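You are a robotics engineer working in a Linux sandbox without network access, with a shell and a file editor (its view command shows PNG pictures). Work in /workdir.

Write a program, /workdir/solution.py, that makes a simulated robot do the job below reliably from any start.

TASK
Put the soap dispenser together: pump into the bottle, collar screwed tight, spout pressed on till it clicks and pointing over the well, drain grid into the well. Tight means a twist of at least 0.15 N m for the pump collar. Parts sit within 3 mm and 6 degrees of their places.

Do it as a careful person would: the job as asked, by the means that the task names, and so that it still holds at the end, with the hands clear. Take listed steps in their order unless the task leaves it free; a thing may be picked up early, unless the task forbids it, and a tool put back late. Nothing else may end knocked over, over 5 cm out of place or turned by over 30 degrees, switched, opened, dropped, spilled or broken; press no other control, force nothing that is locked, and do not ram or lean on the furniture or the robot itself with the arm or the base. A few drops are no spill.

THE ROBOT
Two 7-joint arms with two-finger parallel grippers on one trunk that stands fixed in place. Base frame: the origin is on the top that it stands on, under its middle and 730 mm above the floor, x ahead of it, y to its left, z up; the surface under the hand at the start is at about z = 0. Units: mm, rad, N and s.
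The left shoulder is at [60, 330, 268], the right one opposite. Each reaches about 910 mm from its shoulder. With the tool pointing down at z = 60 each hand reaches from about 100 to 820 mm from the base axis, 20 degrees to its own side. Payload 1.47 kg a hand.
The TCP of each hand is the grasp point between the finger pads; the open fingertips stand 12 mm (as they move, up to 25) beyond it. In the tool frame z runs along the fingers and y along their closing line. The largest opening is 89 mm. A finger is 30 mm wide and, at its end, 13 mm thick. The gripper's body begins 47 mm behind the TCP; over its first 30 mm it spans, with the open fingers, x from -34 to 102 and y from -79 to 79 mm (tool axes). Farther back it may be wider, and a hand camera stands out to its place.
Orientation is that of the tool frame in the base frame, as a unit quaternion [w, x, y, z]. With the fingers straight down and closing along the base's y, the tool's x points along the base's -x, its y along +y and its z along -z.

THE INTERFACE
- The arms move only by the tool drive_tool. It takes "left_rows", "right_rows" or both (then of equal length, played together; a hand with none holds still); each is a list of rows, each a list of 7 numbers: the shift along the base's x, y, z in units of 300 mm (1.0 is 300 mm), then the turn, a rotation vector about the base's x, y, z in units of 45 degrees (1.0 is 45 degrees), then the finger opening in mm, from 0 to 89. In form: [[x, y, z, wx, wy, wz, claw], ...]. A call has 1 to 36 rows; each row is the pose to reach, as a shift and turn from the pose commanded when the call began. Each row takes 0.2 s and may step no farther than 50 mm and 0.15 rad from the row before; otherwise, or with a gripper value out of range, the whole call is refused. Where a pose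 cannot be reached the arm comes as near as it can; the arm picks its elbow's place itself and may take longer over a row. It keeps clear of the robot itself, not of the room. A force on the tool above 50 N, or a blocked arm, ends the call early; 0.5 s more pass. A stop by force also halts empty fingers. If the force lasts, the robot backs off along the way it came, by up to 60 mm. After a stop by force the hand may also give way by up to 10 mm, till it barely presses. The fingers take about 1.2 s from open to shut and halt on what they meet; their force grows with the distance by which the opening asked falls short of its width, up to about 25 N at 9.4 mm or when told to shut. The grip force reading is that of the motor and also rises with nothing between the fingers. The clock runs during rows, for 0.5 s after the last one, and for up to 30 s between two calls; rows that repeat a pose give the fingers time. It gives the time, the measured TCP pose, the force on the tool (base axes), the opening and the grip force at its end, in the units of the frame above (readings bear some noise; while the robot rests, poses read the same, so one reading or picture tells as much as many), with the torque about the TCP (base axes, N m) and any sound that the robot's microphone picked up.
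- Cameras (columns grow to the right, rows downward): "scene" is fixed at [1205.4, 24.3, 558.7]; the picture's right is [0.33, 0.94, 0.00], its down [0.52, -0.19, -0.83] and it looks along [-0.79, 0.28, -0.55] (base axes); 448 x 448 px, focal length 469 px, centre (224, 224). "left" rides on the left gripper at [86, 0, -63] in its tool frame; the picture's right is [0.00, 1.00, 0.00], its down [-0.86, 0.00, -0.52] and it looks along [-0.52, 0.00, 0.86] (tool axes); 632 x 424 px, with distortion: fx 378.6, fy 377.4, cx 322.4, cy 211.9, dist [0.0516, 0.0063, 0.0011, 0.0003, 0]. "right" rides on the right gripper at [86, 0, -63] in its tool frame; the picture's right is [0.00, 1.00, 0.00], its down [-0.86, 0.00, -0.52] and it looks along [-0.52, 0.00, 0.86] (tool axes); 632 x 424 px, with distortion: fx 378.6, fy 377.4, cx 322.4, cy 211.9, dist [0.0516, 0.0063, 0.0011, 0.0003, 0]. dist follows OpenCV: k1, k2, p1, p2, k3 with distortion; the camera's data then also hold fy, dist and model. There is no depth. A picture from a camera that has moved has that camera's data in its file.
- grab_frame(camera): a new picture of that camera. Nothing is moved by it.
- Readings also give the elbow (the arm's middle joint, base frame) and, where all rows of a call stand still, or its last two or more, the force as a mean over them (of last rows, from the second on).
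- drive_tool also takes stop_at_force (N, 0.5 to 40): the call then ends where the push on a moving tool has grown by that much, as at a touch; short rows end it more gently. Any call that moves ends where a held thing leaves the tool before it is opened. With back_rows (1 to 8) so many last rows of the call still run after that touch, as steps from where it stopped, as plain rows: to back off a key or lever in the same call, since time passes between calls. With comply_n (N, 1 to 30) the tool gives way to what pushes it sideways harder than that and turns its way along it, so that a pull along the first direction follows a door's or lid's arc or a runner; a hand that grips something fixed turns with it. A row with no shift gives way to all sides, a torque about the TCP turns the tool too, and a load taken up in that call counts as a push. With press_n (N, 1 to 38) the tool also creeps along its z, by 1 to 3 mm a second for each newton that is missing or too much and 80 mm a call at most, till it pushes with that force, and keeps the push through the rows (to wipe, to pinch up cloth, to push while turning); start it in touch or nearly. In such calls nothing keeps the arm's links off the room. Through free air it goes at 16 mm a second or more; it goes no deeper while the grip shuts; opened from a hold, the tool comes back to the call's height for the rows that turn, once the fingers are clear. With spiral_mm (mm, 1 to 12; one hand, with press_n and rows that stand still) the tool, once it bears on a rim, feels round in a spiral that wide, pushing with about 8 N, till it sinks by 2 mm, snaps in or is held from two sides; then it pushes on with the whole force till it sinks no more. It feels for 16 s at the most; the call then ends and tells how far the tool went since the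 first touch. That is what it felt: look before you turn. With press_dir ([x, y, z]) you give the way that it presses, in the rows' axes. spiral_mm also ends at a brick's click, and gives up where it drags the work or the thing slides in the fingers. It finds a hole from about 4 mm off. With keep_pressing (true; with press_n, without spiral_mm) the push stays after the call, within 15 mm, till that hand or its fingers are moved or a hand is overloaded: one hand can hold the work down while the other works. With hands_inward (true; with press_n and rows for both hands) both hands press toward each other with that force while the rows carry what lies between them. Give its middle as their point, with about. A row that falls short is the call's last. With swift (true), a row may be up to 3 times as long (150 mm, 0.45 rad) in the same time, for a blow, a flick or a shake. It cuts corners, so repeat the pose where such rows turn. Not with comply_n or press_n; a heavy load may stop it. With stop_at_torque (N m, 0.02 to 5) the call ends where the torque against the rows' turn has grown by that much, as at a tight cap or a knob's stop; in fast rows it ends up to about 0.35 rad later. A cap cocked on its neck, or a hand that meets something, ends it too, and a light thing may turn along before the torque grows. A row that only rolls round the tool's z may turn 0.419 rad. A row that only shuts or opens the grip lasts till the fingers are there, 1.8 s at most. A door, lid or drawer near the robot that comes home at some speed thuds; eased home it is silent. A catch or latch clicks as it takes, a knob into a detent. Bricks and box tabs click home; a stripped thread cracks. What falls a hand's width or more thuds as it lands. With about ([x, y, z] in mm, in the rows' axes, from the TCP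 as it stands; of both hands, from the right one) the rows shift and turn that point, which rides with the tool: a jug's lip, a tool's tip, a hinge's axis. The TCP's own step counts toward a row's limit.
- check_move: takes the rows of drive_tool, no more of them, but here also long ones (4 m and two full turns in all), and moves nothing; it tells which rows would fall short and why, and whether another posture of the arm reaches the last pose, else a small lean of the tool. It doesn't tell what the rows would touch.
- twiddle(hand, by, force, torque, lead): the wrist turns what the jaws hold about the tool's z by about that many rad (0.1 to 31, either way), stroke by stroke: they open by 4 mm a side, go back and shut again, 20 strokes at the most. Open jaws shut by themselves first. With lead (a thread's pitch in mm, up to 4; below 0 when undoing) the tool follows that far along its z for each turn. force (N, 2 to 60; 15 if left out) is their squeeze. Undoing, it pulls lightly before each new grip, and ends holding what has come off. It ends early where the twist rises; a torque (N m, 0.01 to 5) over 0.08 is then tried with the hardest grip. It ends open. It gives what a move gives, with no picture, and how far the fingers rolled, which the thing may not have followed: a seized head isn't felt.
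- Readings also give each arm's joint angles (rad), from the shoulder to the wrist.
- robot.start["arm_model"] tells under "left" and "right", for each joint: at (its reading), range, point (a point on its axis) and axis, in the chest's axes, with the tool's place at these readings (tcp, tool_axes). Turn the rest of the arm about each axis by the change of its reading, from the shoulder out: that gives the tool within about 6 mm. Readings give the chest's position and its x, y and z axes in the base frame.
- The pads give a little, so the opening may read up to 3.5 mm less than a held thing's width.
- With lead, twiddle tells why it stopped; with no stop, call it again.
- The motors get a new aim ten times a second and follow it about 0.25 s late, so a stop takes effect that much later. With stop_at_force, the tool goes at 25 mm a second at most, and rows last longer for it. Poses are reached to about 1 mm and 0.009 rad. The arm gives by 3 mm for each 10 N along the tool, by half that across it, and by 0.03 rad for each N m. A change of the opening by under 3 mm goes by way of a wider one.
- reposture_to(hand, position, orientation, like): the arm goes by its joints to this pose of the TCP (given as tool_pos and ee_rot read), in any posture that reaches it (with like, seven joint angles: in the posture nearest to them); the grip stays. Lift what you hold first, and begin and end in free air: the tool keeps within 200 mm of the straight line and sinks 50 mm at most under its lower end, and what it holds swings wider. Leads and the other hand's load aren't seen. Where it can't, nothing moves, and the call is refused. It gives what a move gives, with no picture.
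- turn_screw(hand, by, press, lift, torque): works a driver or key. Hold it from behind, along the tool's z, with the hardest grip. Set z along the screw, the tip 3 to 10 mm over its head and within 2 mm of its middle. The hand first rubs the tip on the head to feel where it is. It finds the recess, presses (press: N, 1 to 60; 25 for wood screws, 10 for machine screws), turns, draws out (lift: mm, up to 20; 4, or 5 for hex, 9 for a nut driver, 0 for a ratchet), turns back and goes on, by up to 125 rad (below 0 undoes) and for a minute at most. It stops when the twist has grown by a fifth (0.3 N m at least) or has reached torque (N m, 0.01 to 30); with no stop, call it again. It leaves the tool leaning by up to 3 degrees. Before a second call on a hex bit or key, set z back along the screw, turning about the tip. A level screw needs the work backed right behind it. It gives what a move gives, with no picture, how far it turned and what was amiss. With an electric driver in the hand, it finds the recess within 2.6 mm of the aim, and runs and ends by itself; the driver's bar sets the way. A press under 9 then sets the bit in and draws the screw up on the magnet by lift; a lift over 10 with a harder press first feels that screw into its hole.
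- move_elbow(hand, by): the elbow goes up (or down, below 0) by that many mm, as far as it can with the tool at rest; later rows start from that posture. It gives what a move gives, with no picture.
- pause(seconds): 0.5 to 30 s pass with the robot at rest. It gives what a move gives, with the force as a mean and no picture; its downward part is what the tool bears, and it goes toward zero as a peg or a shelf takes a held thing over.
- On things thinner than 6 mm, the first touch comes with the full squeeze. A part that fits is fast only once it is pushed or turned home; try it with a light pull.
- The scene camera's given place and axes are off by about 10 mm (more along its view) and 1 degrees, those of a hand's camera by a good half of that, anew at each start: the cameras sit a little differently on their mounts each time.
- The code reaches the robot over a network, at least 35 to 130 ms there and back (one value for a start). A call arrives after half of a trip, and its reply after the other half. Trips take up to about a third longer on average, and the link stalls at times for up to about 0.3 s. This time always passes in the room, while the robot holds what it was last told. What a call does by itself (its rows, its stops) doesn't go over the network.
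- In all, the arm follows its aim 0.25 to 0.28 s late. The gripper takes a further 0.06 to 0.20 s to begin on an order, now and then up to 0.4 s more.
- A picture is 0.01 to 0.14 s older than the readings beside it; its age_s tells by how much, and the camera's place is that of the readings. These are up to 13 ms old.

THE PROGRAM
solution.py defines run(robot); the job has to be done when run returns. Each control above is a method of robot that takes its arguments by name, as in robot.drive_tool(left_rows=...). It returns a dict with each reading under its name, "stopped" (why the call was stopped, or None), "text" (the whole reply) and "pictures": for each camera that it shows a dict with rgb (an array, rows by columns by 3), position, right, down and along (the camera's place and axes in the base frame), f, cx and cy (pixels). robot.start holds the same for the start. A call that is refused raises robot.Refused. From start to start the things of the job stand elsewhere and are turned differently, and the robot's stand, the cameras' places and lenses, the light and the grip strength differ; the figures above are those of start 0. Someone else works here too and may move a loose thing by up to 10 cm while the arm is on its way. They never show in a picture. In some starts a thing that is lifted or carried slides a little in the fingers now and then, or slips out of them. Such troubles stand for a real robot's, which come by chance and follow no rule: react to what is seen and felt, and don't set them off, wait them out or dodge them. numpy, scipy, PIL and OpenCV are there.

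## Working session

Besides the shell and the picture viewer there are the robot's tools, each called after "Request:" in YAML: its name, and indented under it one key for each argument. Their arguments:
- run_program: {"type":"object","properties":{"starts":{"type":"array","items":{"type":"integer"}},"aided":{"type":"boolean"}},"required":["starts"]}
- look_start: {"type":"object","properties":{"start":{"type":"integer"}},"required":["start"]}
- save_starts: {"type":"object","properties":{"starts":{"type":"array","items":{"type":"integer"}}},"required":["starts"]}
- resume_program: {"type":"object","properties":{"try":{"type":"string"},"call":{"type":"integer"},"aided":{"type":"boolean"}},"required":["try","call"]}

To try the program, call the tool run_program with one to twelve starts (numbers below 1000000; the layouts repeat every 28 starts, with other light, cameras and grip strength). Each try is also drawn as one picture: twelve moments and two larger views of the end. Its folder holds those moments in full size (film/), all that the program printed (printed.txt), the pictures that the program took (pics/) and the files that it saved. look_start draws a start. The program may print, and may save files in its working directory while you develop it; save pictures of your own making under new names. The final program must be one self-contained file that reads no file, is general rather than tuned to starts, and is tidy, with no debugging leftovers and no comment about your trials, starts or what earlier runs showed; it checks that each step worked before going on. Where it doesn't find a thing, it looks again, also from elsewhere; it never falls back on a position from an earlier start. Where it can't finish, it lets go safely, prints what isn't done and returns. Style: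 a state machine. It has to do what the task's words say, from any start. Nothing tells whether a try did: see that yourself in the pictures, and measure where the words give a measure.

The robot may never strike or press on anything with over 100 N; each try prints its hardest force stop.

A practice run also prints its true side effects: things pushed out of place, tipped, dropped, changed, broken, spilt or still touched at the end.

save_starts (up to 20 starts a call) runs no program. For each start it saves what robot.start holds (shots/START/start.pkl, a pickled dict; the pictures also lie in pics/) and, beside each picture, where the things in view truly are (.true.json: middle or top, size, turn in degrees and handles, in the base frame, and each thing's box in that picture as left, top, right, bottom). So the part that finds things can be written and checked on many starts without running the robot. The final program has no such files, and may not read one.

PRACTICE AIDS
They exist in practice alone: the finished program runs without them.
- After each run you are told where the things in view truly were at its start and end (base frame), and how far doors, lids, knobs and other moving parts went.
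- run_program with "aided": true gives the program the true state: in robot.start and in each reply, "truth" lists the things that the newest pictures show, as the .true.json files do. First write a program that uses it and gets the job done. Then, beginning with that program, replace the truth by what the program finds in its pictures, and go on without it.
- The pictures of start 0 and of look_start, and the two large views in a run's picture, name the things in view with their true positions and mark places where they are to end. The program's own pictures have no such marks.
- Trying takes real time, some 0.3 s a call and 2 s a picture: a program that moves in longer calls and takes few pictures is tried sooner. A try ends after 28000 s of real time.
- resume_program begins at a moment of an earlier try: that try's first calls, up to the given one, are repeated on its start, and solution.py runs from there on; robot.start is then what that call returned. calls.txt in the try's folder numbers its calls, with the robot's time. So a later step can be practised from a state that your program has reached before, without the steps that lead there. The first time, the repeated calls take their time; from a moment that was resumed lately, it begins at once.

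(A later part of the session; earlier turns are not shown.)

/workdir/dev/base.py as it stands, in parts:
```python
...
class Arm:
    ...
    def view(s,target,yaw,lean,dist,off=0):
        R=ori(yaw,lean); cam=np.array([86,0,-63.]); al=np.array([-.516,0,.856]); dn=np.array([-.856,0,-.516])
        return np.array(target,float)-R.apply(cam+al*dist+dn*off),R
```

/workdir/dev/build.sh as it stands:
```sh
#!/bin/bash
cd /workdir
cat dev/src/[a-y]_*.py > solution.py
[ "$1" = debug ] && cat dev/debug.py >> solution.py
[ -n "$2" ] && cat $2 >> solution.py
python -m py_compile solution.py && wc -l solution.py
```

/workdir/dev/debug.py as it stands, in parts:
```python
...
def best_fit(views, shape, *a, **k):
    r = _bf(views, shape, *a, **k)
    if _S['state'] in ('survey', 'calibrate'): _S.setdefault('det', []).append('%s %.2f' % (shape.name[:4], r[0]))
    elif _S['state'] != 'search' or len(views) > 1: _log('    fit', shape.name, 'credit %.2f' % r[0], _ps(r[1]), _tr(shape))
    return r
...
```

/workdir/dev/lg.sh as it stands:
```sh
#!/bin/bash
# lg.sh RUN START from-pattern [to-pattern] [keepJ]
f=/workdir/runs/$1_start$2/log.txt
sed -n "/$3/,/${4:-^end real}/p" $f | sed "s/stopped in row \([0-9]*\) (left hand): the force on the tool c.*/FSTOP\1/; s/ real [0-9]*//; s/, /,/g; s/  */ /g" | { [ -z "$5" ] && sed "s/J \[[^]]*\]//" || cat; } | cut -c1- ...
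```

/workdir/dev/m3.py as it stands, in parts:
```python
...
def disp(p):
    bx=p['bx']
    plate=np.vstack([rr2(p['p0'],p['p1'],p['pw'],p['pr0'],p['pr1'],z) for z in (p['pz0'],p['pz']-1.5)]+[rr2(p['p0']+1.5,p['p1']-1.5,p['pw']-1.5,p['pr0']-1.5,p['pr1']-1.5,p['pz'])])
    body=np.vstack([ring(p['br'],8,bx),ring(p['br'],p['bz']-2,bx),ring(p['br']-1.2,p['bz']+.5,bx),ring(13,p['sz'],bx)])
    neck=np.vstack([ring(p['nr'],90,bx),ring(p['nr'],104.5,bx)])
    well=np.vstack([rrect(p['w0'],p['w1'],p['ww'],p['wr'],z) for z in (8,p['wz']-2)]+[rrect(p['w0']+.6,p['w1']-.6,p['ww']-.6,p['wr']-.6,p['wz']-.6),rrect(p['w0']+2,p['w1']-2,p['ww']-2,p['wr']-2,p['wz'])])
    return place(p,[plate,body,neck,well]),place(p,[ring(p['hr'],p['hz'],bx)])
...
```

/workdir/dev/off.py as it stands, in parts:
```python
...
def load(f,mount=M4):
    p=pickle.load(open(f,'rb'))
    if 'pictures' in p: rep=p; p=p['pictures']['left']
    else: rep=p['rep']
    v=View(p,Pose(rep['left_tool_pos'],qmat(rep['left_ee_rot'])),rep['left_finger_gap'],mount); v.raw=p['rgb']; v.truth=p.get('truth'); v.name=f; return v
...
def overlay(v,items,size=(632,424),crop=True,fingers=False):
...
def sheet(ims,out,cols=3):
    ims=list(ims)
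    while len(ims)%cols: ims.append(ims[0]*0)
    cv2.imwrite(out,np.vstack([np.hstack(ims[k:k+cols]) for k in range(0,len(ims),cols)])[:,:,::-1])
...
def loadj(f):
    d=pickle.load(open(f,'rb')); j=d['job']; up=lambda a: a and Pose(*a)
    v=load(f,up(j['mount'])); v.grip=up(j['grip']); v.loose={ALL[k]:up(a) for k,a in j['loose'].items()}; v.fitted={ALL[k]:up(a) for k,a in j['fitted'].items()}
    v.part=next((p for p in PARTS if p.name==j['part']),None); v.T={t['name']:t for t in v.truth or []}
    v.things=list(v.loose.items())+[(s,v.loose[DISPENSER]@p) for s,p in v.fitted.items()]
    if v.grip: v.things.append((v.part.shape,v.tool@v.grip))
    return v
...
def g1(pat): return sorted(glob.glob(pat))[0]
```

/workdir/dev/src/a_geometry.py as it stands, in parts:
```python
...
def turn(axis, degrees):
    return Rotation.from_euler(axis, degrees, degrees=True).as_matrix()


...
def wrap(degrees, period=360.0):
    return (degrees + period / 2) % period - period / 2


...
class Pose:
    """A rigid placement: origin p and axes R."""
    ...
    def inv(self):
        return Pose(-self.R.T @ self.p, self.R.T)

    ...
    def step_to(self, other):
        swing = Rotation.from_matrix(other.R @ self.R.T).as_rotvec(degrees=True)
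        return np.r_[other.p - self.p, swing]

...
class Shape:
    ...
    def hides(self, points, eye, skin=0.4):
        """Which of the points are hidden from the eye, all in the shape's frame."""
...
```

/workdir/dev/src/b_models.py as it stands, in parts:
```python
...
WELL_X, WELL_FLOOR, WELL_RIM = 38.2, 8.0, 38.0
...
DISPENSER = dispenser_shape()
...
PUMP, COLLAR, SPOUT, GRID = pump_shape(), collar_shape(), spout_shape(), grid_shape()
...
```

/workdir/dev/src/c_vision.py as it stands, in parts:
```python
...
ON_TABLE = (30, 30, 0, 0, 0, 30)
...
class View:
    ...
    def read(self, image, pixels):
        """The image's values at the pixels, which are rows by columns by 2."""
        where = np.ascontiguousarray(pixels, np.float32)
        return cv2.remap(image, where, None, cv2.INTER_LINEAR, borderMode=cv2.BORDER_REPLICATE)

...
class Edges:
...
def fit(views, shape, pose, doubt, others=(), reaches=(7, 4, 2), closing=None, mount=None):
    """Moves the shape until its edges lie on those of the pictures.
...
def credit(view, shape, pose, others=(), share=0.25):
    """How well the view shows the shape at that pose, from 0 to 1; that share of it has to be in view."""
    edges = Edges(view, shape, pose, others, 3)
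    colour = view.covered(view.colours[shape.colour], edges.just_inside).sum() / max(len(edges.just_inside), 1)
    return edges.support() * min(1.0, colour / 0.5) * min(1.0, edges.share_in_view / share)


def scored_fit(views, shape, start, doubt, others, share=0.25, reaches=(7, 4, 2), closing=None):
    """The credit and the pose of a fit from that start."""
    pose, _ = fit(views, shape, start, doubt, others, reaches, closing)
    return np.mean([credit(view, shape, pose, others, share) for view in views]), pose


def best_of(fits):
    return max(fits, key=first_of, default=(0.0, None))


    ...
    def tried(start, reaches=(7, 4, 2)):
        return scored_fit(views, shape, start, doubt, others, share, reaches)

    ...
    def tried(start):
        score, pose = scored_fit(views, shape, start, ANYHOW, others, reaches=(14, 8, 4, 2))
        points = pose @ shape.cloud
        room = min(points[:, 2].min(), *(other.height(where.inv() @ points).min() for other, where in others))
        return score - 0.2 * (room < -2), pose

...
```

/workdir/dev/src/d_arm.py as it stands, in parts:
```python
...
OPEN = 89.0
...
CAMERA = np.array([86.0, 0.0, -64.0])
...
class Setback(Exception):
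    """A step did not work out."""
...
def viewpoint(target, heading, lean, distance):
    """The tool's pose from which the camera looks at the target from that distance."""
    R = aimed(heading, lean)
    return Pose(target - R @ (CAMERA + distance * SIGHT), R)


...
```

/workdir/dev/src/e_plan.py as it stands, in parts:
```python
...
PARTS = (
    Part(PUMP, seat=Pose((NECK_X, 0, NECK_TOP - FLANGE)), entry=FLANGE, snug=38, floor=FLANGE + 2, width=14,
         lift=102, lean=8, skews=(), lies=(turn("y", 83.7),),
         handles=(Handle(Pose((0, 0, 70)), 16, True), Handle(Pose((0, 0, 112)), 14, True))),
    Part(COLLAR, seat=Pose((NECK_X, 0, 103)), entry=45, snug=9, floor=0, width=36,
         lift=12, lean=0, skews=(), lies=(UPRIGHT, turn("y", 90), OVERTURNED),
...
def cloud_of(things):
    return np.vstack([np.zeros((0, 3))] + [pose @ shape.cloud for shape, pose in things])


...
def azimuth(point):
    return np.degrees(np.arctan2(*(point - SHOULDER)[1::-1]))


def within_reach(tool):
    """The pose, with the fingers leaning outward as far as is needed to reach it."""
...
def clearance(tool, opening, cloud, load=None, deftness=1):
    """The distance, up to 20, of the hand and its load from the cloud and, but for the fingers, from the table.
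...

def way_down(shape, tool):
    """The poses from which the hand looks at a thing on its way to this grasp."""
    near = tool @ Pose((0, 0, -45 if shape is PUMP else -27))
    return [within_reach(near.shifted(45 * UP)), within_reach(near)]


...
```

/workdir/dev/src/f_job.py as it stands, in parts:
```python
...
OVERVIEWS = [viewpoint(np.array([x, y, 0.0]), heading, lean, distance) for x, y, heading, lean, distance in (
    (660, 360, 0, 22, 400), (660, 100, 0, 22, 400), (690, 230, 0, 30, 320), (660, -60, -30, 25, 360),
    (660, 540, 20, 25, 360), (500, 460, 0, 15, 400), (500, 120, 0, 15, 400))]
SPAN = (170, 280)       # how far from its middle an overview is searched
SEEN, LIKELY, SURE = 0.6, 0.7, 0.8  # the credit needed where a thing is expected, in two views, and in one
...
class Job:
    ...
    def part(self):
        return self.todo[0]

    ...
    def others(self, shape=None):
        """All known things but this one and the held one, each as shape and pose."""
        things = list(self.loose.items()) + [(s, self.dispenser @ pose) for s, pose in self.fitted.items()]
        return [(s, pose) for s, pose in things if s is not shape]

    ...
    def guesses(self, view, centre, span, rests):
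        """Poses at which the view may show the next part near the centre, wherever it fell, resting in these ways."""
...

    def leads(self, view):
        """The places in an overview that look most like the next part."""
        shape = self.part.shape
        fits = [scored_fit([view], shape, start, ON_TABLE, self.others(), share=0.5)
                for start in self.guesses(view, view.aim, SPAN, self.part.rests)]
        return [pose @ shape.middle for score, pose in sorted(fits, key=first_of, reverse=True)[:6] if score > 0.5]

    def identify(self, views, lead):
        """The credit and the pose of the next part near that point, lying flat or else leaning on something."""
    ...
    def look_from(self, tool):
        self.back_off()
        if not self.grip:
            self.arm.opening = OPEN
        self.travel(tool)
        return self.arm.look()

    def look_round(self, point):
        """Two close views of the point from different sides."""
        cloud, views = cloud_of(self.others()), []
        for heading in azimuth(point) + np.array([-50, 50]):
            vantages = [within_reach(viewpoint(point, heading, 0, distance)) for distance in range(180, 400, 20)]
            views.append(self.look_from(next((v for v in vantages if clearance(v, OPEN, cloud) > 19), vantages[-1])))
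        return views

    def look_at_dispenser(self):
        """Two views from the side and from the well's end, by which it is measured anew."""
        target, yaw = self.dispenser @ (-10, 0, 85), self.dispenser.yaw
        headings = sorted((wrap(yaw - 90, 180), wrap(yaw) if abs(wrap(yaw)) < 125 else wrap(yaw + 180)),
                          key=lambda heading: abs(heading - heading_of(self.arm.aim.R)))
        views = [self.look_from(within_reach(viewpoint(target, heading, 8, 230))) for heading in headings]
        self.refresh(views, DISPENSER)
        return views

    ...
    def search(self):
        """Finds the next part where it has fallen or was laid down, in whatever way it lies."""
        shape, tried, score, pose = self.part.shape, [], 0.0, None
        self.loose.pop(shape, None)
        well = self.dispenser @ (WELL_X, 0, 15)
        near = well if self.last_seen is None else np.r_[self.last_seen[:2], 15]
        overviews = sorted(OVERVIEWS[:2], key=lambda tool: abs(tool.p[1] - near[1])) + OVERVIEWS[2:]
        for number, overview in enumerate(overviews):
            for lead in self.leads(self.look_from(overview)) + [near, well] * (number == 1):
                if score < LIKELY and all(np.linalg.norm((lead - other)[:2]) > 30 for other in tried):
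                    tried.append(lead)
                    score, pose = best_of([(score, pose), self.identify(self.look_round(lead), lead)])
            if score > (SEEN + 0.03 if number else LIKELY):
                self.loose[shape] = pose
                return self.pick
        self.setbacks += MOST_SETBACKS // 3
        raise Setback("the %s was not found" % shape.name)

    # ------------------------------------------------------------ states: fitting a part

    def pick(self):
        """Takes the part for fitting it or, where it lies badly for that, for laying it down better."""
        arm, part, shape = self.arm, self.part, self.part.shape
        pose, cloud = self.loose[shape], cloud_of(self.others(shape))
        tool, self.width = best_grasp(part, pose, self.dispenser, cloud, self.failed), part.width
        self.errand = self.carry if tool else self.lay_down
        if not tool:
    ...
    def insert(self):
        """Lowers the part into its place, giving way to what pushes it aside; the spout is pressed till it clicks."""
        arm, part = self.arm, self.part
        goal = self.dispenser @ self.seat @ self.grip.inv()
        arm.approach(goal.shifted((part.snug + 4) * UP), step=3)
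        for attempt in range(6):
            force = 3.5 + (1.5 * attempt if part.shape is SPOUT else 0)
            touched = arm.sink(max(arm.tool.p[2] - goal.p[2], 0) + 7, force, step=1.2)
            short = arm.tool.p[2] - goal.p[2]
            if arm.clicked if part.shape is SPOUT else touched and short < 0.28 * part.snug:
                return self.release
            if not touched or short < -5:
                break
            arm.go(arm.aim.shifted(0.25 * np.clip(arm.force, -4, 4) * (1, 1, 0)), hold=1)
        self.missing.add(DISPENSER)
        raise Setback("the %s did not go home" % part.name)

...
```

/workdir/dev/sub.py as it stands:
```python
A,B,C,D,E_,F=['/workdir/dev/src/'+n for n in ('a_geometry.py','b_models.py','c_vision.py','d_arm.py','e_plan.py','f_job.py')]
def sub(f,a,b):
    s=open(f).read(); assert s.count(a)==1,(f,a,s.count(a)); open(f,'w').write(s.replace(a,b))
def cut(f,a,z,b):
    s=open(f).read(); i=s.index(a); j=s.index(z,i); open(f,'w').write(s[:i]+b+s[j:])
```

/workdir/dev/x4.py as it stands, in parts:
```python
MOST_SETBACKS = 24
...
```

```bash
cd /workdir; cat > /tmp/ch9.py <<'EOF'
exec(open('/workdir/dev/sub.py').read())
sub(F,'''    def leads(self, view):
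        """The places in an overview that look most like the next part."""''','''    def leads(self, view, rests):
        """The places in an overview that look most like the next part, resting in these ways."""''')
sub(F,"self.guesses(view, view.aim, SPAN, self.part.rests)]","self.guesses(view, view.aim, SPAN, rests)]")
cut(F,'''        shape, tried, score, pose = self.part.shape, [], 0.0, None''','''    # ------------------------------------------------------------ states: fitting''','''        part, tried, score, pose = self.part, [], 0.0, None
        self.loose.pop(part.shape, None)
        well = self.dispenser @ (WELL_X, 0, 15)
        near = well if self.last_seen is None else np.r_[self.last_seen[:2], 15]
        first, second = sorted(OVERVIEWS[:2], key=lambda tool: abs(tool.p[1] - near[1]))
        rounds = [(first, part.rests), (second, part.rests), (second, part.leanings), (first, part.leanings),
                  *((overview, part.rests) for overview in OVERVIEWS[2:])]
        for number, (overview, rests) in enumerate(rounds):
            for lead in self.leads(self.look_from(overview), rests) + [near, well] * (number == 1):
                if score < LIKELY and all(np.linalg.norm(lead - other) > 30 for other in tried):
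                    tried.append(lead)
                    score, pose = best_of([(score, pose), self.identify(self.look_round(lead), lead)])
            if score > (LIKELY if number < 3 else SEEN + 0.03):
                self.loose[part.shape] = pose
                return self.pick
        self.setbacks = min(self.setbacks + MOST_SETBACKS // 2, MOST_SETBACKS)
        raise Setback("the %s was not found" % part.name)

''')
cut(F,'''        cloud, views = cloud_of(self.others()), []''','''    def look_at_dispenser''','''        return [self.look_from(vantage(point, azimuth(point) + side, self.others())) for side in (-50, 50)]

''')
sub(E_,'''def way_down(shape, tool):''','''def vantage(point, heading, things):
    """The tool's pose for a close look at the point from that side, past the things or else from far above."""
    cloud = cloud_of(things)
    for lean, distance in itertools.product((0, 15, 45, 30), range(180, 400, 20)):
        tool = within_reach(viewpoint(point, heading, lean, distance))
        hidden = any(shape.hides(pose.inv() @ [point], pose.inv() @ tool @ CAMERA)[0] for shape, pose in things)
        if not hidden and clearance(tool, OPEN, cloud) > 19:
            break
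    return tool


def way_down(shape, tool):''')
sub(F,"touched and short < 0.28 * part.snug:","touched and short < (0.28 + 0.08 * attempt) * part.snug:")
EOF
python /tmp/ch9.py; dev/build.sh debug; W=170 dev/lg.sh 026 3 "== search grid" | grep -E "^==|!!|fit|held|left the|gap [0-9]\.|approach" | cut -c1-170 | head -50
```

```text
1703 solution.py
== search grid
 fit grid credit 0.40 [735.65 373.41 31.88] yaw -97.0 tilt 155.4 TRUE [738. 382.] z[0.0,34.0] yaw 85.0 tilt 180
== pick grid
 fit grid credit 0.51 [738.34 380.52 35.77] yaw -96.4 tilt 177.9 TRUE [738. 382.] z[0.0,34.0] yaw 85.0 tilt 180
!! SETBACK the grid is not where it was
== recover grid
== survey grid
== search grid
 fit grid credit 0.41 [732.75 373.69 -0.2 ] yaw 85.6 tilt 0.0 TRUE [738. 382.] z[0.0,34.0] yaw 85.0 tilt 180
== pick grid
 fit grid credit 0.62 [738.36 382.32 35.65] yaw -93.5 tilt 178.0 TRUE [738. 382.] z[0.0,34.0] yaw 85.0 tilt 180
 fit grid credit 0.57 [739.08 382.89 35.65] yaw -92.2 tilt 178.0 TRUE [738. 382.] z[0.0,34.0] yaw 85.0 tilt 180
!! SETBACK the grid is not where it was
== recover grid
== survey grid
== search grid
 fit grid credit 0.43 [733.49 378.5 -0.2 ] yaw 85.6 tilt 0.0 TRUE [738. 382.] z[0.0,34.0] yaw 85.0 tilt 180
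== pick grid
 fit grid credit 0.64 [738.01 383.47 35.81] yaw -94.5 tilt 177.7 TRUE [738. 382.] z[0.0,34.0] yaw 85.0 tilt 180
 fit grid credit 0.52 [738.67 384.75 35.81] yaw -94.7 tilt 177.7 TRUE [738. 382.] z[0.0,34.0] yaw 85.0 tilt 180
!! SETBACK the grid is not where it was
== recover grid
== survey grid
== search grid
 fit grid credit 0.42 [733.9 385.62 -0.2 ] yaw 85.6 tilt 0.0 TRUE [738. 382.] z[0.0,34.0] yaw 85.0 tilt 180
== pick grid
 fit grid credit 0.66 [738.32 382.71 35.75] yaw -93.6 tilt 178.1 TRUE [738. 382.] z[0.0,34.0] yaw 85.0 tilt 180
 fit grid credit 0.63 [737.97 382.59 35.75] yaw -94.1 tilt 178.1 TRUE [738. 382.] z[0.0,34.0] yaw 85.0 tilt 180
 approach miss [ 0.15 -0. 0.7 -0.16 -0.12 -0.22]
== lay_down grid
!! SETBACK the grid was laid down to be taken anew
== recover grid
== survey grid
== search grid
 fit grid credit 0.81 [661.06 546.76 31.88] yaw 121.5 tilt 155.4 TRUE [665. 541.] z[-20.0,53.0] yaw -59.0 tilt 156
== pick grid
 fit grid credit 0.73 [661.2 546.94 31.88] yaw 121.6 tilt 155.4 TRUE [665. 541.] z[-20.0,53.0] yaw -59.0 tilt 156
 fit grid credit 0.81 [658.91 550.47 31.88] yaw 120.6 tilt 155.4 TRUE [665. 541.] z[-20.0,53.0] yaw -59.0 tilt 156
 approach miss [ 0.09 0.05 -0.72 -0.03 0.17 0. ]
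== lay_down grid
!! SETBACK the grid was laid down to be taken anew
== recover grid
== survey grid
== search grid
 fit grid credit 0.78 [633.08 593.77 -0.2 ] yaw 119.3 tilt 0.0 TRUE [634. 594.] z[0.0,34.0] yaw 119.0 tilt 0
== pick grid
 fit grid credit 0.82 [633.77 593.58 -0.2 ] yaw 119.3 tilt 0.0 TRUE [634. 594.] z[0.0,34.0] yaw 119.0 tilt 0
 fit grid credit 0.85 [633.73 593.73 -0.2 ] yaw 119.3 tilt 0.0 TRUE [634. 594.] z[0.0,34.0] yaw 119.0 tilt 0
 approach miss [ 0.39 0.29 -0.17 0.23 0.17 0.17]
== carry grid
```

```bash
cd /workdir; W=190 dev/lg.sh 026 24 "== search grid" | grep -vE "scores|found| look" | cut -c1-190 | head -64
```

```text
== search grid
 #511 drive12 t1462 [666.6 359.9 301.6] h0.1 l22.0 F [-0.01,0.38,-0.07] Tz 0.03 gap 88.4 0.1  
 #513 drive14 t1472 [688.3 449.1 199.7] h-38.8 l0.2 F [0.05,0.29,0.02] Tz 0.03 gap 88.4 0.1  
 #514 drive21 t1476 [690.5 450.3 106.7] h-38.6 l0.1 F [0.32,-0.2,-0.09] Tz -0.02 gap 88.4 0.1  
 #516 drive23 t1482 [688.2 459.8 199.8] h61.3 l0.1 F [-0.14,-0.3,0.06] Tz 0.0 gap 88.4 0.0  
 #517 drive21 t1487 [687.8 459.5 106.2] h61.3 l0.1 F [-0.24,0.14,-0.22] Tz -0.02 gap 88.4 0.1  
 fit grid credit 0.79 [683.89 452.11 -0.2 ] yaw 152.7 tilt 0.0 TRUE [684. 452.] z[0.0,34.0] yaw 152.0 tilt 0
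== pick grid
 #519 drive23 t1501 [697.8 445.1 199. ] h-26.2 l-11.9 F [0.27,-0.33,0.16] Tz 0.01 gap 34.1 0.0  
 #520 drive20 t1505 [698.9 444.7 110.3] h-26.7 l-16.9 F [0.18,-0.17,0.13] Tz -0.01 gap 34.1 0.0  
 fit grid credit 0.75 [684.36 452.17 -0.2 ] yaw 152.6 tilt 0.0 TRUE [684. 452.] z[0.0,34.0] yaw 152.0 tilt 0
 #522 drive12 t1510 [698. 445. 66.5] h-26.8 l-16.9 F [-0.18,0.13,-0.04] Tz -0.01 gap 34.1 0.2  
 fit grid credit 0.71 [683.31 452.23 -0.2 ] yaw 153.2 tilt 0.0 TRUE [684. 452.] z[0.0,34.0] yaw 152.0 tilt 0
 #524 drive8 t1513 [689.9 449.7 41. ] h-26.7 l-20.1 F [0.03,-0.26,0.06] Tz 0.0 gap 34.1 0.1  
 #525 drive3 t1514 [689. 448.9 41.7] h-26.7 l-20.1 F [0.03,0.03,-0.17] Tz -0.04 gap 34.1 0.1  
 #526 drive3 t1515 [688.2 449.9 42.8] h-26.6 l-19.7 F [0.19,-0.13,0.19] Tz 0.0 gap 34.1 0.0  
 approach miss [ 0.28 -0.29 -0.57 0.17 0.2 -0.2 ]
 #527 drive3 t1517 [688.2 449.9 42.9] h-26.6 l-19.7 F [0.0,-0.11,0.1] Tz -0.01 gap 22.1 28.2  
== carry grid
 #528 drive10 t1520 [688.4 450.3 103.9] h-26.6 l-18.3 F [-0.39,0.51,-0.04] Tz 0.02 gap 22.1 28.3  
 #529 drive30 t1527 [590.8 387.7 140.4] h94.2 l-19.4 F [0.01,-0.27,0.05] Tz -0.02 gap 22.1 27.5  
 #530 drive9 t1529 [590.4 386.6 110.1] h94.2 l-19.4 F [-0.08,0.31,-0.19] Tz -0.01 gap 22.1 28.1  
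== align grid
 held grid credit 0.87 change 1.7 [590.72 382.74 67.91] yaw -86.1 tilt 0.4 TRUE [591. 382.] z[67.0,101.0] yaw -87.0 tilt 0
 grip [10.35 0.08 41.09] axis [-18.7 0.07 -54.16]
 #532 drive13 t1533 [591.9 349.4 90.3] h94.0 l-19.1 F [-0.01,-0.44,-0.25] Tz 0.02 gap 22.1 28.0  
 held grid credit 0.88 change 0.7 [592.18 345.81 48.74] yaw -86.4 tilt 0.2 TRUE [592. 345.] z[47.0,82.0] yaw -87.0 tilt 1
 grip [10.18 -0.07 40.46] axis [-18.91 0.14 -54.09]
== insert grid
 #534 drive5 t1535 [593.4 349.9 84.9] h94.0 l-19.1 F [0.13,0.28,-0.39] Tz 0.01 gap 22.1 27.7  
 #535 drive3 t1536 [593.1 349.9 83.5] h94.5 l-19.1 F [-0.04,-0.08,-0.19] Tz 0.0 gap 22.1 28.2  
 approach miss [ 0.36 0.59 0.05 -0.19 0.07 -0.03]
 #536 drive36 t1542 [593.1 350.8 51.3] h94.7 l-19.2 F [-0.8,0.8,0.5] Tz 0.05 gap 22.1 28.5  FSTOP29
== release grid
 #537 drive3 t1544 [593.1 350.8 51.3] h94.7 l-19.2 F [-0.24,0.04,0.13] Tz 0.01 gap 33.8 0.0  
== inspect grid
 #538 drive10 t1547 [591.3 384.6 110. ] h94.7 l-19.2 F [0.02,0.3,0.05] Tz -0.03 gap 33.8 0.0  
 #539 drive11 t1550 [596.5 313.2 223.4] h94.2 l7.8 F [-0.51,0.16,-0.2] Tz -0.01 gap 88.7 0.0  
 #541 drive20 t1554 [611.7 299.6 222.1] h4.3 l8.0 F [-0.07,-0.07,-0.02] Tz 0.01 gap 88.7 0.1  
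 fit dispenser credit 0.97 [597.63 306.94 0. ] yaw 94.3 tilt 0.0 TRUE [599. 308.] z[0.0,105.0] yaw 94.0 tilt 0
 fit spout credit 0.93 [602.09 249.62 139.5 ] yaw 94.2 tilt 0.8 TRUE [602.57 250.55] z[138.0,162.0] yaw 94.0 tilt 0
 fitted spout True [ 0.51 -0.16 1.5 ] [-57.49 -0.16 139.5 ] yaw -0.1 tilt 0.8
 fit grid credit 0.78 [593.28 345. 3.77] yaw -86.4 tilt 8.6 TRUE [594. 346.] z[8.0,42.0] yaw -86.0 tilt 0
 fitted grid False [ 0.08 1.5 -4.23] [38.28 1.5 3.77] yaw 179.3 tilt 8.6
!! SETBACK the grid does not sit right
== pick grid
 #543 drive23 t1565 [590.1 370.5 201.2] h93.3 l-28.6 F [-0.17,-0.18,-0.1] Tz 0.01 gap 34.5 0.2  
 #544 drive20 t1570 [590.1 369.3 114.3] h93.3 l-28.6 F [-0.13,0.14,0.14] Tz -0.01 gap 34.5 0.1  
 fit grid credit 0.57 [594.28 332.61 5.54] yaw -87.1 tilt 8.6 TRUE [594. 346.] z[8.0,42.0] yaw -86.0 tilt 0
!! SETBACK the grid is not where it was
== recover grid
 #546 drive12 t1577 [589.8 370.4 260.2] h93.2 l-28.6 F [-0.03,0.14,0.11] Tz -0.01 gap 34.5 0.1  
== survey grid
 #547 drive25 t1584 [667.8 360.9 303.7] h0.2 l22.1 F [0.41,0.1,-0.08] Tz 0.01 gap 88.9 0.1  
 #549 drive12 t1589 [668.6 99.5 304.3] h0.2 l22.1 F [-0.21,-0.31,0.04] Tz -0.04 gap 88.9 0.0  
== search grid
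 #551 drive12 t1594 [665.9 361.1 303.3] h0.2 l22.1 F [0.18,0.5,0.13] Tz 0.02 gap 88.9 0.0  
 #553 drive15 t1603 [631.3 289.3 201.5] h-49.5 l0.1 F [0.06,-0.18,-0.04] Tz 0.0 gap 88.9 0.1  
 #555 drive20 t1608 [603.7 349. 201.2] h50.6 l0.0 F [0.37,-0.06,-0.15] Tz 0.01 gap 88.9 0.0  
 #556 drive16 t1612 [604.8 346.8 131.6] h50.6 l0.0 F [0.2,-0.03,-0.46] Tz 0.01 gap 88.9 0.2  
 fit grid credit 0.86 [594.36 322.36 7.8 ] yaw 94.0 tilt 0.0 TRUE [594. 346.] z[8.0,42.0] yaw -86.0 tilt 0
== pick grid
 #558 drive18 t1630 [592.8 345.4 200.3] h94.0 l-32.2 F [-0.37,-0.38,0.13] Tz 0.01 gap 34.4 0.1  
 #559 drive19 t1634 [593.2 345.5 119. ] h94.0 l-32.2 F [-0.08,0.02,0.02] Tz 0.06 gap 34.4 0.1  
```

```bash
cd /workdir; ls runs/026_start24/*grid_insp* runs/026_start3/*grid*; cat > /tmp/v.py <<'EOF'
exec(open('dev/off.py').read())
vs=[loadj(f) for f in sorted(glob.glob('runs/026_start24/v*grid_inspect*'),key=lambda f:int(f.split('/v')[1].split('_')[0]))[:2]]
v=vs[0]; disp,_=fit(vs,DISPENSER,v.loose[DISPENSER],ON_TABLE,[t for t in v.things if t[0] is not DISPENSER])
others=[(DISPENSER,disp)]+[(s,disp@p) for s,p in v.fitted.items() if s is not GRID]
print(Pose().step_to(v.fitted[GRID]))
seat=disp@PARTS[3].seat@Pose(R=turn('z',180))
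for doubt in ((2,2,3,2,2,10),(2,2,0.3,0.3,0.3,2)):
  for re_ in ((7,4,2),(2,2,2)):
    a,p=scored_fit(vs,GRID,seat,doubt,others,reaches=re_); print(doubt,re_,a,(disp.inv()@p).p,p.tilt,[credit(v,GRID,p,others) for v in vs])
bad=Pose((593.28,345,3.77),p.R)
a,bad=best_fit(vs,GRID,[disp@v.fitted[GRID]@Pose((0,0,z)) for z in (0,-5,5,-10)],(2,2,3,2,2,10),others); print(a,bad.tilt,[credit(v,GRID,bad,others) for v in vs])
sheet([overlay(v,[(GRID,q,others)]) for q in (p,bad) for v in vs],'dev/o.png',2)
EOF
timeout 500 python /tmp/v.py
```

```text
runs/026_start24/v131_grid_inspect.pkl
runs/026_start24/v132_grid_inspect.pkl
runs/026_start24/v143_grid_inspect.pkl
runs/026_start24/v144_grid_inspect.pkl
runs/026_start3/v100_grid_pick.pkl
runs/026_start3/v101_grid_survey.pkl
runs/026_start3/v102_grid_survey.pkl
runs/026_start3/v103_grid_search.pkl
runs/026_start3/v104_grid_search.pkl
runs/026_start3/v105_grid_search.pkl
runs/026_start3/v106_grid_pick.pkl
runs/026_start3/v107_grid_pick.pkl
runs/026_start3/v108_grid_align.pkl
runs/026_start3/v109_grid_align.pkl
runs/026_start3/v110_grid_inspect.pkl
runs/026_start3/v111_grid_inspect.pkl
runs/026_start3/v63_grid_survey.pkl
runs/026_start3/v64_grid_survey.pkl
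runs/026_start3/v65_grid_pick.pkl
runs/026_start3/v66_grid_pick.pkl
runs/026_start3/v67_grid_survey.pkl
runs/026_start3/v68_grid_survey.pkl
runs/026_start3/v69_grid_search.pkl
runs/026_start3/v70_grid_search.pkl
runs/026_start3/v71_grid_search.pkl
runs/026_start3/v72_grid_pick.pkl
runs/026_start3/v73_grid_survey.pkl
runs/026_start3/v74_grid_survey.pkl
runs/026_start3/v75_grid_search.pkl
runs/026_start3/v76_grid_search.pkl
runs/026_start3/v77_grid_search.pkl
runs/026_start3/v78_grid_pick.pkl
runs/026_start3/v79_grid_pick.pkl
runs/026_start3/v80_grid_survey.pkl
runs/026_start3/v81_grid_survey.pkl
runs/026_start3/v82_grid_search.pkl
runs/026_start3/v83_grid_search.pkl
runs/026_start3/v84_grid_search.pkl
runs/026_start3/v85_grid_pick.pkl
runs/026_start3/v86_grid_pick.pkl
runs/026_start3/v87_grid_survey.pkl
runs/026_start3/v88_grid_survey.pkl
runs/026_start3/v89_grid_search.pkl
runs/026_start3/v90_grid_search.pkl
runs/026_start3/v91_grid_search.pkl
runs/026_start3/v92_grid_pick.pkl
runs/026_start3/v93_grid_pick.pkl
runs/026_start3/v94_grid_survey.pkl
runs/026_start3/v95_grid_survey.pkl
runs/026_start3/v96_grid_search.pkl
runs/026_start3/v97_grid_search.pkl
runs/026_start3/v98_grid_search.pkl
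runs/026_start3/v99_grid_pick.pkl
[  38.55    0.29    9.75    0.04   -0.08 -179.82]
(2, 2, 3, 2, 2, 10) (7, 4, 2) 0.7656154677978122 [40.45  1.87  8.72] 0.8418372904857375 [np.float64(0.8686210640608034), np.float64(0.6626098715348209)]
(2, 2, 3, 2, 2, 10) (2, 2, 2) 0.49507154686587795 [37.99 -0.59  7.25] 2.6319394887826966 [np.float64(0.5627062706270627), np.float64(0.4274368231046932)]
(2, 2, 0.3, 0.3, 0.3, 2) (7, 4, 2) 0.7906620582850704 [40.42  1.98  8.52] 0.33340050181671105 [np.float64(0.8796847723078458), np.float64(0.701639344262295)]
(2, 2, 0.3, 0.3, 0.3, 2) (2, 2, 2) 0.4954185389079006 [37.65 -1.09  8.24] 0.23066031472631188 [np.float64(0.6039279869067103), np.float64(0.38690909090909087)]
0.7750940681717574 8.56319971405666 [np.float64(0.9027777777777778), np.float64(0.647410358565737)]
```

View /workdir/dev/o.png

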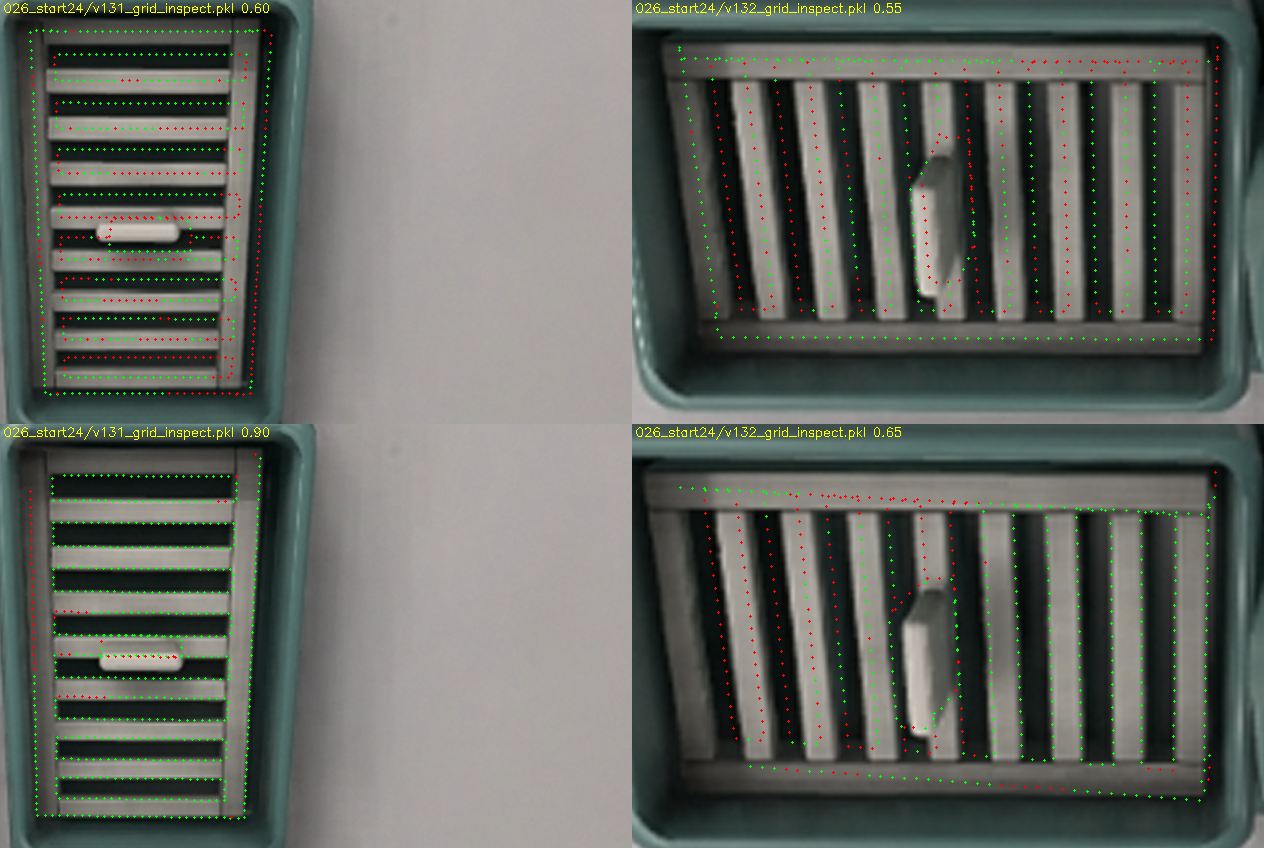

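```bash
cd /workdir; cat > dev/t27.py <<'EOF'
exec(open('dev/off.py').read())
num=lambda f:int(f.split('/v')[1].split('_')[0])
res={}
for d in sorted(glob.glob('runs/02[2456]_start*')):
    fs=sorted(glob.glob(d+'/v*_inspect.pkl'),key=num)
    for a,b in zip(fs[::2],fs[1::2]):
        vs=[loadj(a),loadj(b)]; v=vs[0]; part=v.part; shape=part.shape
        if shape not in v.fitted: continue
        mount=Pose(*pickle.load(open(a,'rb'))['job']['mount'])
        disp,_=fit(vs,DISPENSER,v.loose[DISPENSER],ON_TABLE,[t for t in v.things if t[0] is not DISPENSER])
        things=[(s,disp@p) for s,p in v.fitted.items()]
        others=[(DISPENSER,disp)]+[t for t in things if t[0] is not shape]
        T={**vs[0].T,**vs[1].T}; td,tp=T.get('soap dispenser'),T.get(NM[shape]); tl=None
        if td and tp:
            c=np.array(tp['centre'][:2],float)
            if shape is SPOUT: c-=22.5*turn('z',tp['yaw'])[:2,0]
            tl=(turn('z',-td['yaw'])[:2,:2]@(c-td['centre'][:2]))-part.seat.p[:2]
        out=[]
        for anchor in (0,1):
            if anchor:
                for w in vs: fit([w],DISPENSER,disp,np.zeros(6),things,reaches=(4,2),mount=mount)
            starts=[disp@v.fitted[shape]@Pose((0,0,z),turn('z',yaw)) for z in (0,-5,5,-10) for yaw in ((0,-8,8) if shape is SPOUT else (0,))]
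            s,p=best_fit(vs,shape,starts,(2,2,3,2,2,10 if shape.period else 0),others); q=disp.inv()@p
            out.append(np.r_[s,q.p-part.seat.p,q.tilt,wrap(q.yaw,shape.period) if shape.period else 0])
        res.setdefault(shape.name,[]).append((a,out,tl))
        if shape in (GRID,) : print(a[5:],out[0],out[1],tl,flush=True)
for n,r in res.items():
    o=np.array([x[1] for x in r])
    print(n,len(r))
    for k in (0,1): print('  mean',o[:,k].mean(0),'sd',o[:,k].std(0),'min credit %.2f'%o[:,k,0].min(),'max xy %.1f'%np.linalg.norm(o[:,k,1:3],axis=1).max(),'max tilt %.1f'%o[:,k,4].max())
pickle.dump(res,open('/tmp/t27.pkl','wb'))
EOF
timeout 570 python dev/t27.py
```

```text
022_start12/v41_grid_inspect.pkl [0.94 0.95 0.71 0.08 0.1  1.89] [ 0.95  0.99  0.8  -1.24  1.12  1.99] [ 0.28 -3.07]
022_start13/v40_grid_inspect.pkl [ 0.95 -0.26  0.65 -0.71  0.39  0.35] [ 0.96 -0.42  0.44 -0.02  1.09  0.5 ] [-1.08  0.41]
022_start14/v40_grid_inspect.pkl [ 0.98 -0.13  0.73 -0.01  1.36  0.16] [ 0.98  0.16  0.86 -0.88  0.88  0.11] [-0.09  0.99]
022_start15/v40_grid_inspect.pkl [ 0.98  0.59 -0.51 -0.58  0.69 -0.09] [ 0.98  0.6  -0.77 -0.23  1.62 -0.06] [-0.19 -0.33]
022_start16/v95_grid_inspect.pkl [ 0.96  0.61  0.45 -0.41  0.67  0.  ] [ 0.95  0.81  0.44 -0.85  1.06  0.06] [0.27 0.02]
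022_start17/v46_grid_inspect.pkl [ 0.98  0.74 -1.18 -0.13  1.03  0.04] [ 0.98  0.91 -1.04 -1.    1.19  0.19] [ 0.   -0.67]
022_start18/v40_grid_inspect.pkl [ 0.96  0.21 -0.61  0.14  0.39 -0.37] [ 0.97  0.34 -0.39 -1.08  0.4  -0.25] [ 0.11 -1.  ]
022_start19/v40_grid_inspect.pkl [ 0.97 -0.05  0.09 -1.13  0.52  0.22] [ 0.99 -0.12 -0.14 -0.25  1.29  0.25] [-0.08  0.32]
022_start20/v44_grid_inspect.pkl [ 0.9  -0.24 -0.24 -0.64  0.61 -0.57] [ 0.94 -0.55 -0.77  1.48  1.64 -0.46] [ 0.   -0.67]
022_start21/v42_grid_inspect.pkl [ 0.96  0.25 -0.42 -0.78  0.31  0.21] [ 0.96  0.35 -0.38 -1.13  0.29  0.25] [-0.15 -0.66]
022_start22/v48_grid_inspect.pkl [ 0.92 -0.94  1.05 -0.08  0.62 -1.82] [ 0.93 -0.99  0.8   0.64  1.18 -1.78] [-1.2  2. ]
022_start23/v43_grid_inspect.pkl [0.98 0.44 0.03 0.4  1.1  0.16] [ 0.98  0.49  0.07 -0.11  1.19  0.16] [-0.15  0.01]
024_start25/v186_grid_inspect.pkl [ 0.95  0.51  0.61 -0.46  0.3   0.23] [ 0.99  0.6   0.46 -0.89  0.95  0.35] [0.13 0.34]
025_start2/v48_grid_inspect.pkl [ 0.98  0.91 -0.69  0.48  0.94 -0.44] [ 0.96  0.71 -0.78  1.05  1.87 -0.36] [1.  0.1]
025_start7/v51_grid_inspect.pkl [ 0.94  0.39 -0.64  0.15  0.3   0.07] [ 0.95  0.56 -0.71 -1.12  0.25 -0.  ] [-0.15 -0.66]
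026_start24/v131_grid_inspect.pkl [ 0.78  0.08  1.5  -4.23  8.56 -0.71] [ 0.91 -9.58  1.78  1.66  2.06 -0.18] [0.06 2.34]
026_start24/v143_grid_inspect.pkl [ 0.99  1.14  1.79 -0.11  0.46 -0.46] [ 0.95  1.23  1.52  1.93  1.42 -0.42] [-0.94  2.41]
026_start3/v110_grid_inspect.pkl [ 0.96 -0.35  0.04  0.47  1.13 -0.19] [ 0.97 -0.31  0.12 -0.31  1.26 -0.17] [-1.08 -0.41]
pump 21
  mean [ 0.93 -0.01 -0.1   0.53  0.26  0.  ] sd [0.03 0.78 0.62 0.29 0.22 0.  ] min credit 0.85 max xy 1.7 max tilt 0.9
  mean [ 0.92 -0.13  0.01  0.91  0.32  0.  ] sd [0.04 0.86 0.69 0.93 0.21 0.  ] min credit 0.83 max xy 2.3 max tilt 0.8
collar 39
  mean [ 0.92 -0.01 -0.07 -4.51  0.58  0.  ] sd [0.03 0.21 0.12 4.5  0.26 0.  ] min credit 0.85 max xy 0.5 max tilt 1.3
  mean [ 0.89 -0.    0.06 -4.51  0.69  0.  ] sd [0.09 0.17 0.29 4.4  0.27 0.  ] min credit 0.58 max xy 0.7 max tilt 1.3
spout 18
  mean [ 0.89 -0.05 -0.01  0.5   0.67 -0.04] sd [0.04 0.27 0.35 0.3  0.27 0.46] min credit 0.80 max xy 0.8 max tilt 1.3
  mean [ 0.84  0.32  0.17  0.76  1.01 -0.08] sd [0.06 0.58 0.48 0.75 0.49 0.43] min credit 0.72 max xy 1.6 max tilt 2.2
grid 18
  mean [ 0.95  0.27  0.19 -0.42  1.08 -0.07] sd [0.05 0.52 0.79 1.03 1.85 0.69] min credit 0.78 max xy 2.1 max tilt 8.6
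  mean [ 0.96 -0.23  0.13 -0.13  1.15  0.01] sd [0.02 2.34 0.8  1.02 0.48 0.68] min credit 0.91 max xy 9.7 max tilt 2.1
```

```bash
cd /workdir; grep -A8 "== inspect grid" runs/022_start12/log.txt | grep -E "fit" ; grep -A12 "== inspect grid" runs/022_start12/log.txt | grep -E "fit"; grep -B1 -A12 "== align grid" runs/022_start12/log.txt | cut -c1-150; cat > /tmp/v.py <<'EOF'
exec(open('dev/off.py').read())
vs=[loadj(g1('runs/026_start24/v%d_*'%n)) for n in (131,132)]
v=vs[0]; disp,_=fit(vs,DISPENSER,v.loose[DISPENSER],ON_TABLE,[t for t in v.things if t[0] is not DISPENSER])
others=[(DISPENSER,disp)]+[(s,disp@p) for s,p in v.fitted.items() if s is not GRID]
seat=disp@PARTS[3].seat@Pose(R=turn('z',180))
for x in (-2.5,0,2.5):
  for y in (-2.5,0,2.5):
    a,p=scored_fit(vs,GRID,seat@Pose((x,y,0)),(2,2,3,2,2,10),others,reaches=(4,2,2)); print(x,y,'%.2f'%a,(disp.inv()@p).p,'%.1f'%p.tilt)
EOF
timeout 500 python /tmp/v.py
```

```text
    fit dispenser credit 0.95 [594.5  317.42   0.  ] yaw 77.7 tilt 0.0  TRUE [595. 317.] z[0.0, 105.0] yaw 78.0 tilt 0
    fit spout credit 0.87 [582.04 260.62 138.16] yaw 77.2 tilt 1.0  TRUE [581.94 260.08] z[138.0, 162.0] yaw 77.0 tilt 0
    fitted spout True [-0.16  0.08  0.16] [-58.16   0.08 138.16] yaw -0.5 tilt 1.0
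    fit dispenser credit 0.95 [594.5  317.42   0.  ] yaw 77.7 tilt 0.0  TRUE [595. 317.] z[0.0, 105.0] yaw 78.0 tilt 0
    fit spout credit 0.87 [582.04 260.62 138.16] yaw 77.2 tilt 1.0  TRUE [581.94 260.08] z[138.0, 162.0] yaw 77.0 tilt 0
    fitted spout True [-0.16  0.08  0.16] [-58.16   0.08 138.16] yaw -0.5 tilt 1.0
    fit grid credit 0.94 [605.09 355.11   7.95] yaw 77.9 tilt 0.6  TRUE [606. 354.] z[8.0, 42.0] yaw 78.0 tilt 0
    fitted grid True [ 0.88 -2.31 -0.05] [39.08 -2.31  7.95] yaw 0.2 tilt 0.6
  #136 drive9 t424 [615.3 394.7 107.4] h78.2 l-20.0 F [0.08, 0.33, -0.61] Tz 0.0 gap 21.7 23.0 J [-0.3  0.5  0.1  1.7  0.3  1.1  1. ]  
== align grid real 606
  #137 look v38_grid_align
    held grid credit 0.79 change 4.4 [613.42 388.47  61.15] yaw 78.3 tilt 0.6  TRUE [614. 388.] z[61.0, 95.0] yaw 78.0 tilt 0
    grip [ 9.71 -0.65 45.68] axis [-19.06  -0.01 -54.04]
    fit dispenser credit 0.62 [593.94 317.49   0.  ] yaw 77.6 tilt 0.0  TRUE [595. 317.] z[0.0, 105.0] yaw 78.0 tilt 0
  #138 drive12 t443 [606.8 360.1  94.1] h78.0 l-19.6 F [0.28, 0.04, -0.69] Tz -0.02 gap 21.7 23.1 J [-0.3  0.5  0.1  1.8  0.3  1.   1. ]  
  #139 look v39_grid_align
    held grid credit 0.83 change 5.9 [604.75 353.96  41.91] yaw 77.9 tilt 0.5  TRUE [605. 354.] z[42.0, 76.0] yaw 78.0 tilt 0
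    grip [11.45 -0.44 51.32] axis [-19.02   0.16 -54.05]
    fit dispenser credit 0.96 [594.76 316.37   0.  ] yaw 78.1 tilt 0.0  TRUE [595. 317.] z[0.0, 105.0] yaw 78.0 tilt 0
  #140 drive4 t462 [607.2 359.2  99.8] h77.9 l-19.2 F [0.02, 0.24, -0.17] Tz -0.01 gap 21.7 23.2 J [-0.3  0.5  0.1  1.8  0.3  1.   1. ]  
  #141 look v40_grid_align
    held grid credit 0.84 change 0.2 [605.29 353.34  47.52] yaw 77.9 tilt 0.3  TRUE [606. 353.] z[47.0, 82.0] yaw 78.0 tilt 1
-2.5 -2.5 0.76 [40.45  1.87  8.72] 0.8
-2.5 0 0.76 [40.45  1.86  8.73] 0.9
-2.5 2.5 0.78 [40.45 -4.27  9.03] 0.6
0 -2.5 0.77 [40.45  1.87  8.72] 0.8
0 0 0.76 [40.45  1.86  8.73] 0.9
0 2.5 0.78 [40.45 -4.27  9.02] 0.6
2.5 -2.5 0.53 [34.35  2.05  8.36] 0.3
2.5 0 0.53 [34.35  2.05  8.35] 0.3
2.5 2.5 0.48 [34.33 -4.08  8.38] 0.5
```

```bash
cd /workdir; grep -A14 "v40_grid_align" runs/022_start12/log.txt | sed 's/J \[[^]]*\]//' | cut -c1-170; ls runs/022_start12/*grid*; cat > /tmp/v.py <<'EOF'
exec(open('dev/off.py').read())
vs=[loadj(g1('runs/022_start12/v%d_*'%n)) for n in (41,42)]
v=vs[0]; disp,_=fit(vs,DISPENSER,v.loose[DISPENSER],ON_TABLE,[t for t in v.things if t[0] is not DISPENSER])
print(disp.p,disp.yaw,v.fitted[GRID].p,v.fitted[GRID].yaw)
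others=[(DISPENSER,disp)]+[(s,disp@p) for s,p in v.fitted.items() if s is not GRID]
seat=disp@PARTS[3].seat; ims=[]
for x in (-2.5,0,2.5):
  for y in (-2.5,0,2.5):
    a,p=scored_fit(vs,GRID,seat@Pose((x,y,0)),(2,2,3,2,2,10),others,reaches=(4,2,2)); print(x,y,'%.2f'%a,(disp.inv()@p).p,'%.1f'%p.tilt)
    if x==0 and y: ims+=[overlay(w,[(GRID,p,others)]) for w in vs]
sheet(ims,'dev/o.png',2)
EOF
timeout 500 python /tmp/v.py
```

```text
  #141 look v40_grid_align
    held grid credit 0.84 change 0.2 [605.29 353.34  47.52] yaw 77.9 tilt 0.3  TRUE [606. 353.] z[47.0, 82.0] yaw 78.0 tilt 1
    grip [11.44 -0.63 51.38] axis [-19.09   0.17 -54.03]
    fit dispenser credit 0.84 [594.35 316.54   0.  ] yaw 77.8 tilt 0.0  TRUE [595. 317.] z[0.0, 105.0] yaw 78.0 tilt 0
== insert grid real 702
  #142 drive4 t464 [607.9 360.   94.9] h77.9 l-19.2 F [-0.24, -0.3, -0.42] Tz -0.01 gap 21.7 23.0   
  #143 drive3 t465 [607.6 360.   93.7] h77.8 l-19.4 F [0.09, -0.1, -0.04] Tz -0.01 gap 21.7 23.3   
    approach miss [-0.48  0.48  0.56 -0.05  0.19 -0.16]
  #144 drive35 t467 [607.5 360.4  90. ] h77.8 l-19.5 F [-0.6, 0.8, 1.2] Tz 0.01 gap 21.7 23.1  stopped in row 6 (left hand): the force on the tool changed by as much 
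  #145 drive2 t468 [606.5 361.   90.8] h77.8 l-19.5 F [-0.2, 0.2, -0.7] Tz -0.01 gap 21.7 22.8   
  #146 drive33 t469 [607.6 360.9  89.9] h77.8 l-19.5 F [0.1, -0.5, 0.4] Tz 0.0 gap 21.7 22.7  stopped in row 4 (left hand): the force on the tool changed by as much 
  #147 drive2 t470 [606.9 360.2  90. ] h77.8 l-19.5 F [1.2, 0.5, 0.4] Tz 0.01 gap 21.7 22.8   
  #148 drive32 t472 [607.3 360.3  90. ] h77.8 l-19.5 F [0.1, -1.2, 0.3] Tz 0.05 gap 21.7 22.9  stopped in row 3 (left hand): the force on the tool changed by as much 
  #149 drive2 t473 [606.2 360.4  89.4] h77.8 l-19.5 F [0.3, -0.3, -0.4] Tz -0.05 gap 21.7 22.6   
  #150 drive32 t478 [607.1 360.7  60.6] h77.8 l-19.5 F [-0.9, -0.7, 0.9] Tz -0.01 gap 21.7 22.0  stopped in row 26 (left hand): the force on the tool changed by as muc 
runs/022_start12/v34_grid_survey.pkl
runs/022_start12/v35_grid_survey.pkl
runs/022_start12/v36_grid_pick.pkl
runs/022_start12/v37_grid_pick.pkl
runs/022_start12/v38_grid_align.pkl
runs/022_start12/v39_grid_align.pkl
runs/022_start12/v40_grid_align.pkl
runs/022_start12/v41_grid_inspect.pkl
runs/022_start12/v42_grid_inspect.pkl
[596.3  317.07   0.  ] 75.94542401579396 [38.41 -0.05  8.34] 0.15213165253499578
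-2.5 -2.5 0.80 [33.29 -1.64  7.66] 0.7
-2.5 0 0.93 [33.25  0.59  7.82] 0.5
-2.5 2.5 0.93 [33.26  0.59  7.81] 0.5
0 -2.5 0.78 [39.23 -2.03  8.27] 0.4
0 0 0.94 [39.15  0.7   8.12] 0.2
0 2.5 0.94 [39.14  0.7   8.11] 0.1
2.5 -2.5 0.80 [39.24 -2.39  8.17] 1.3
2.5 0 0.94 [39.15  0.7   8.12] 0.2
2.5 2.5 0.94 [39.15  0.71  8.12] 0.1
```

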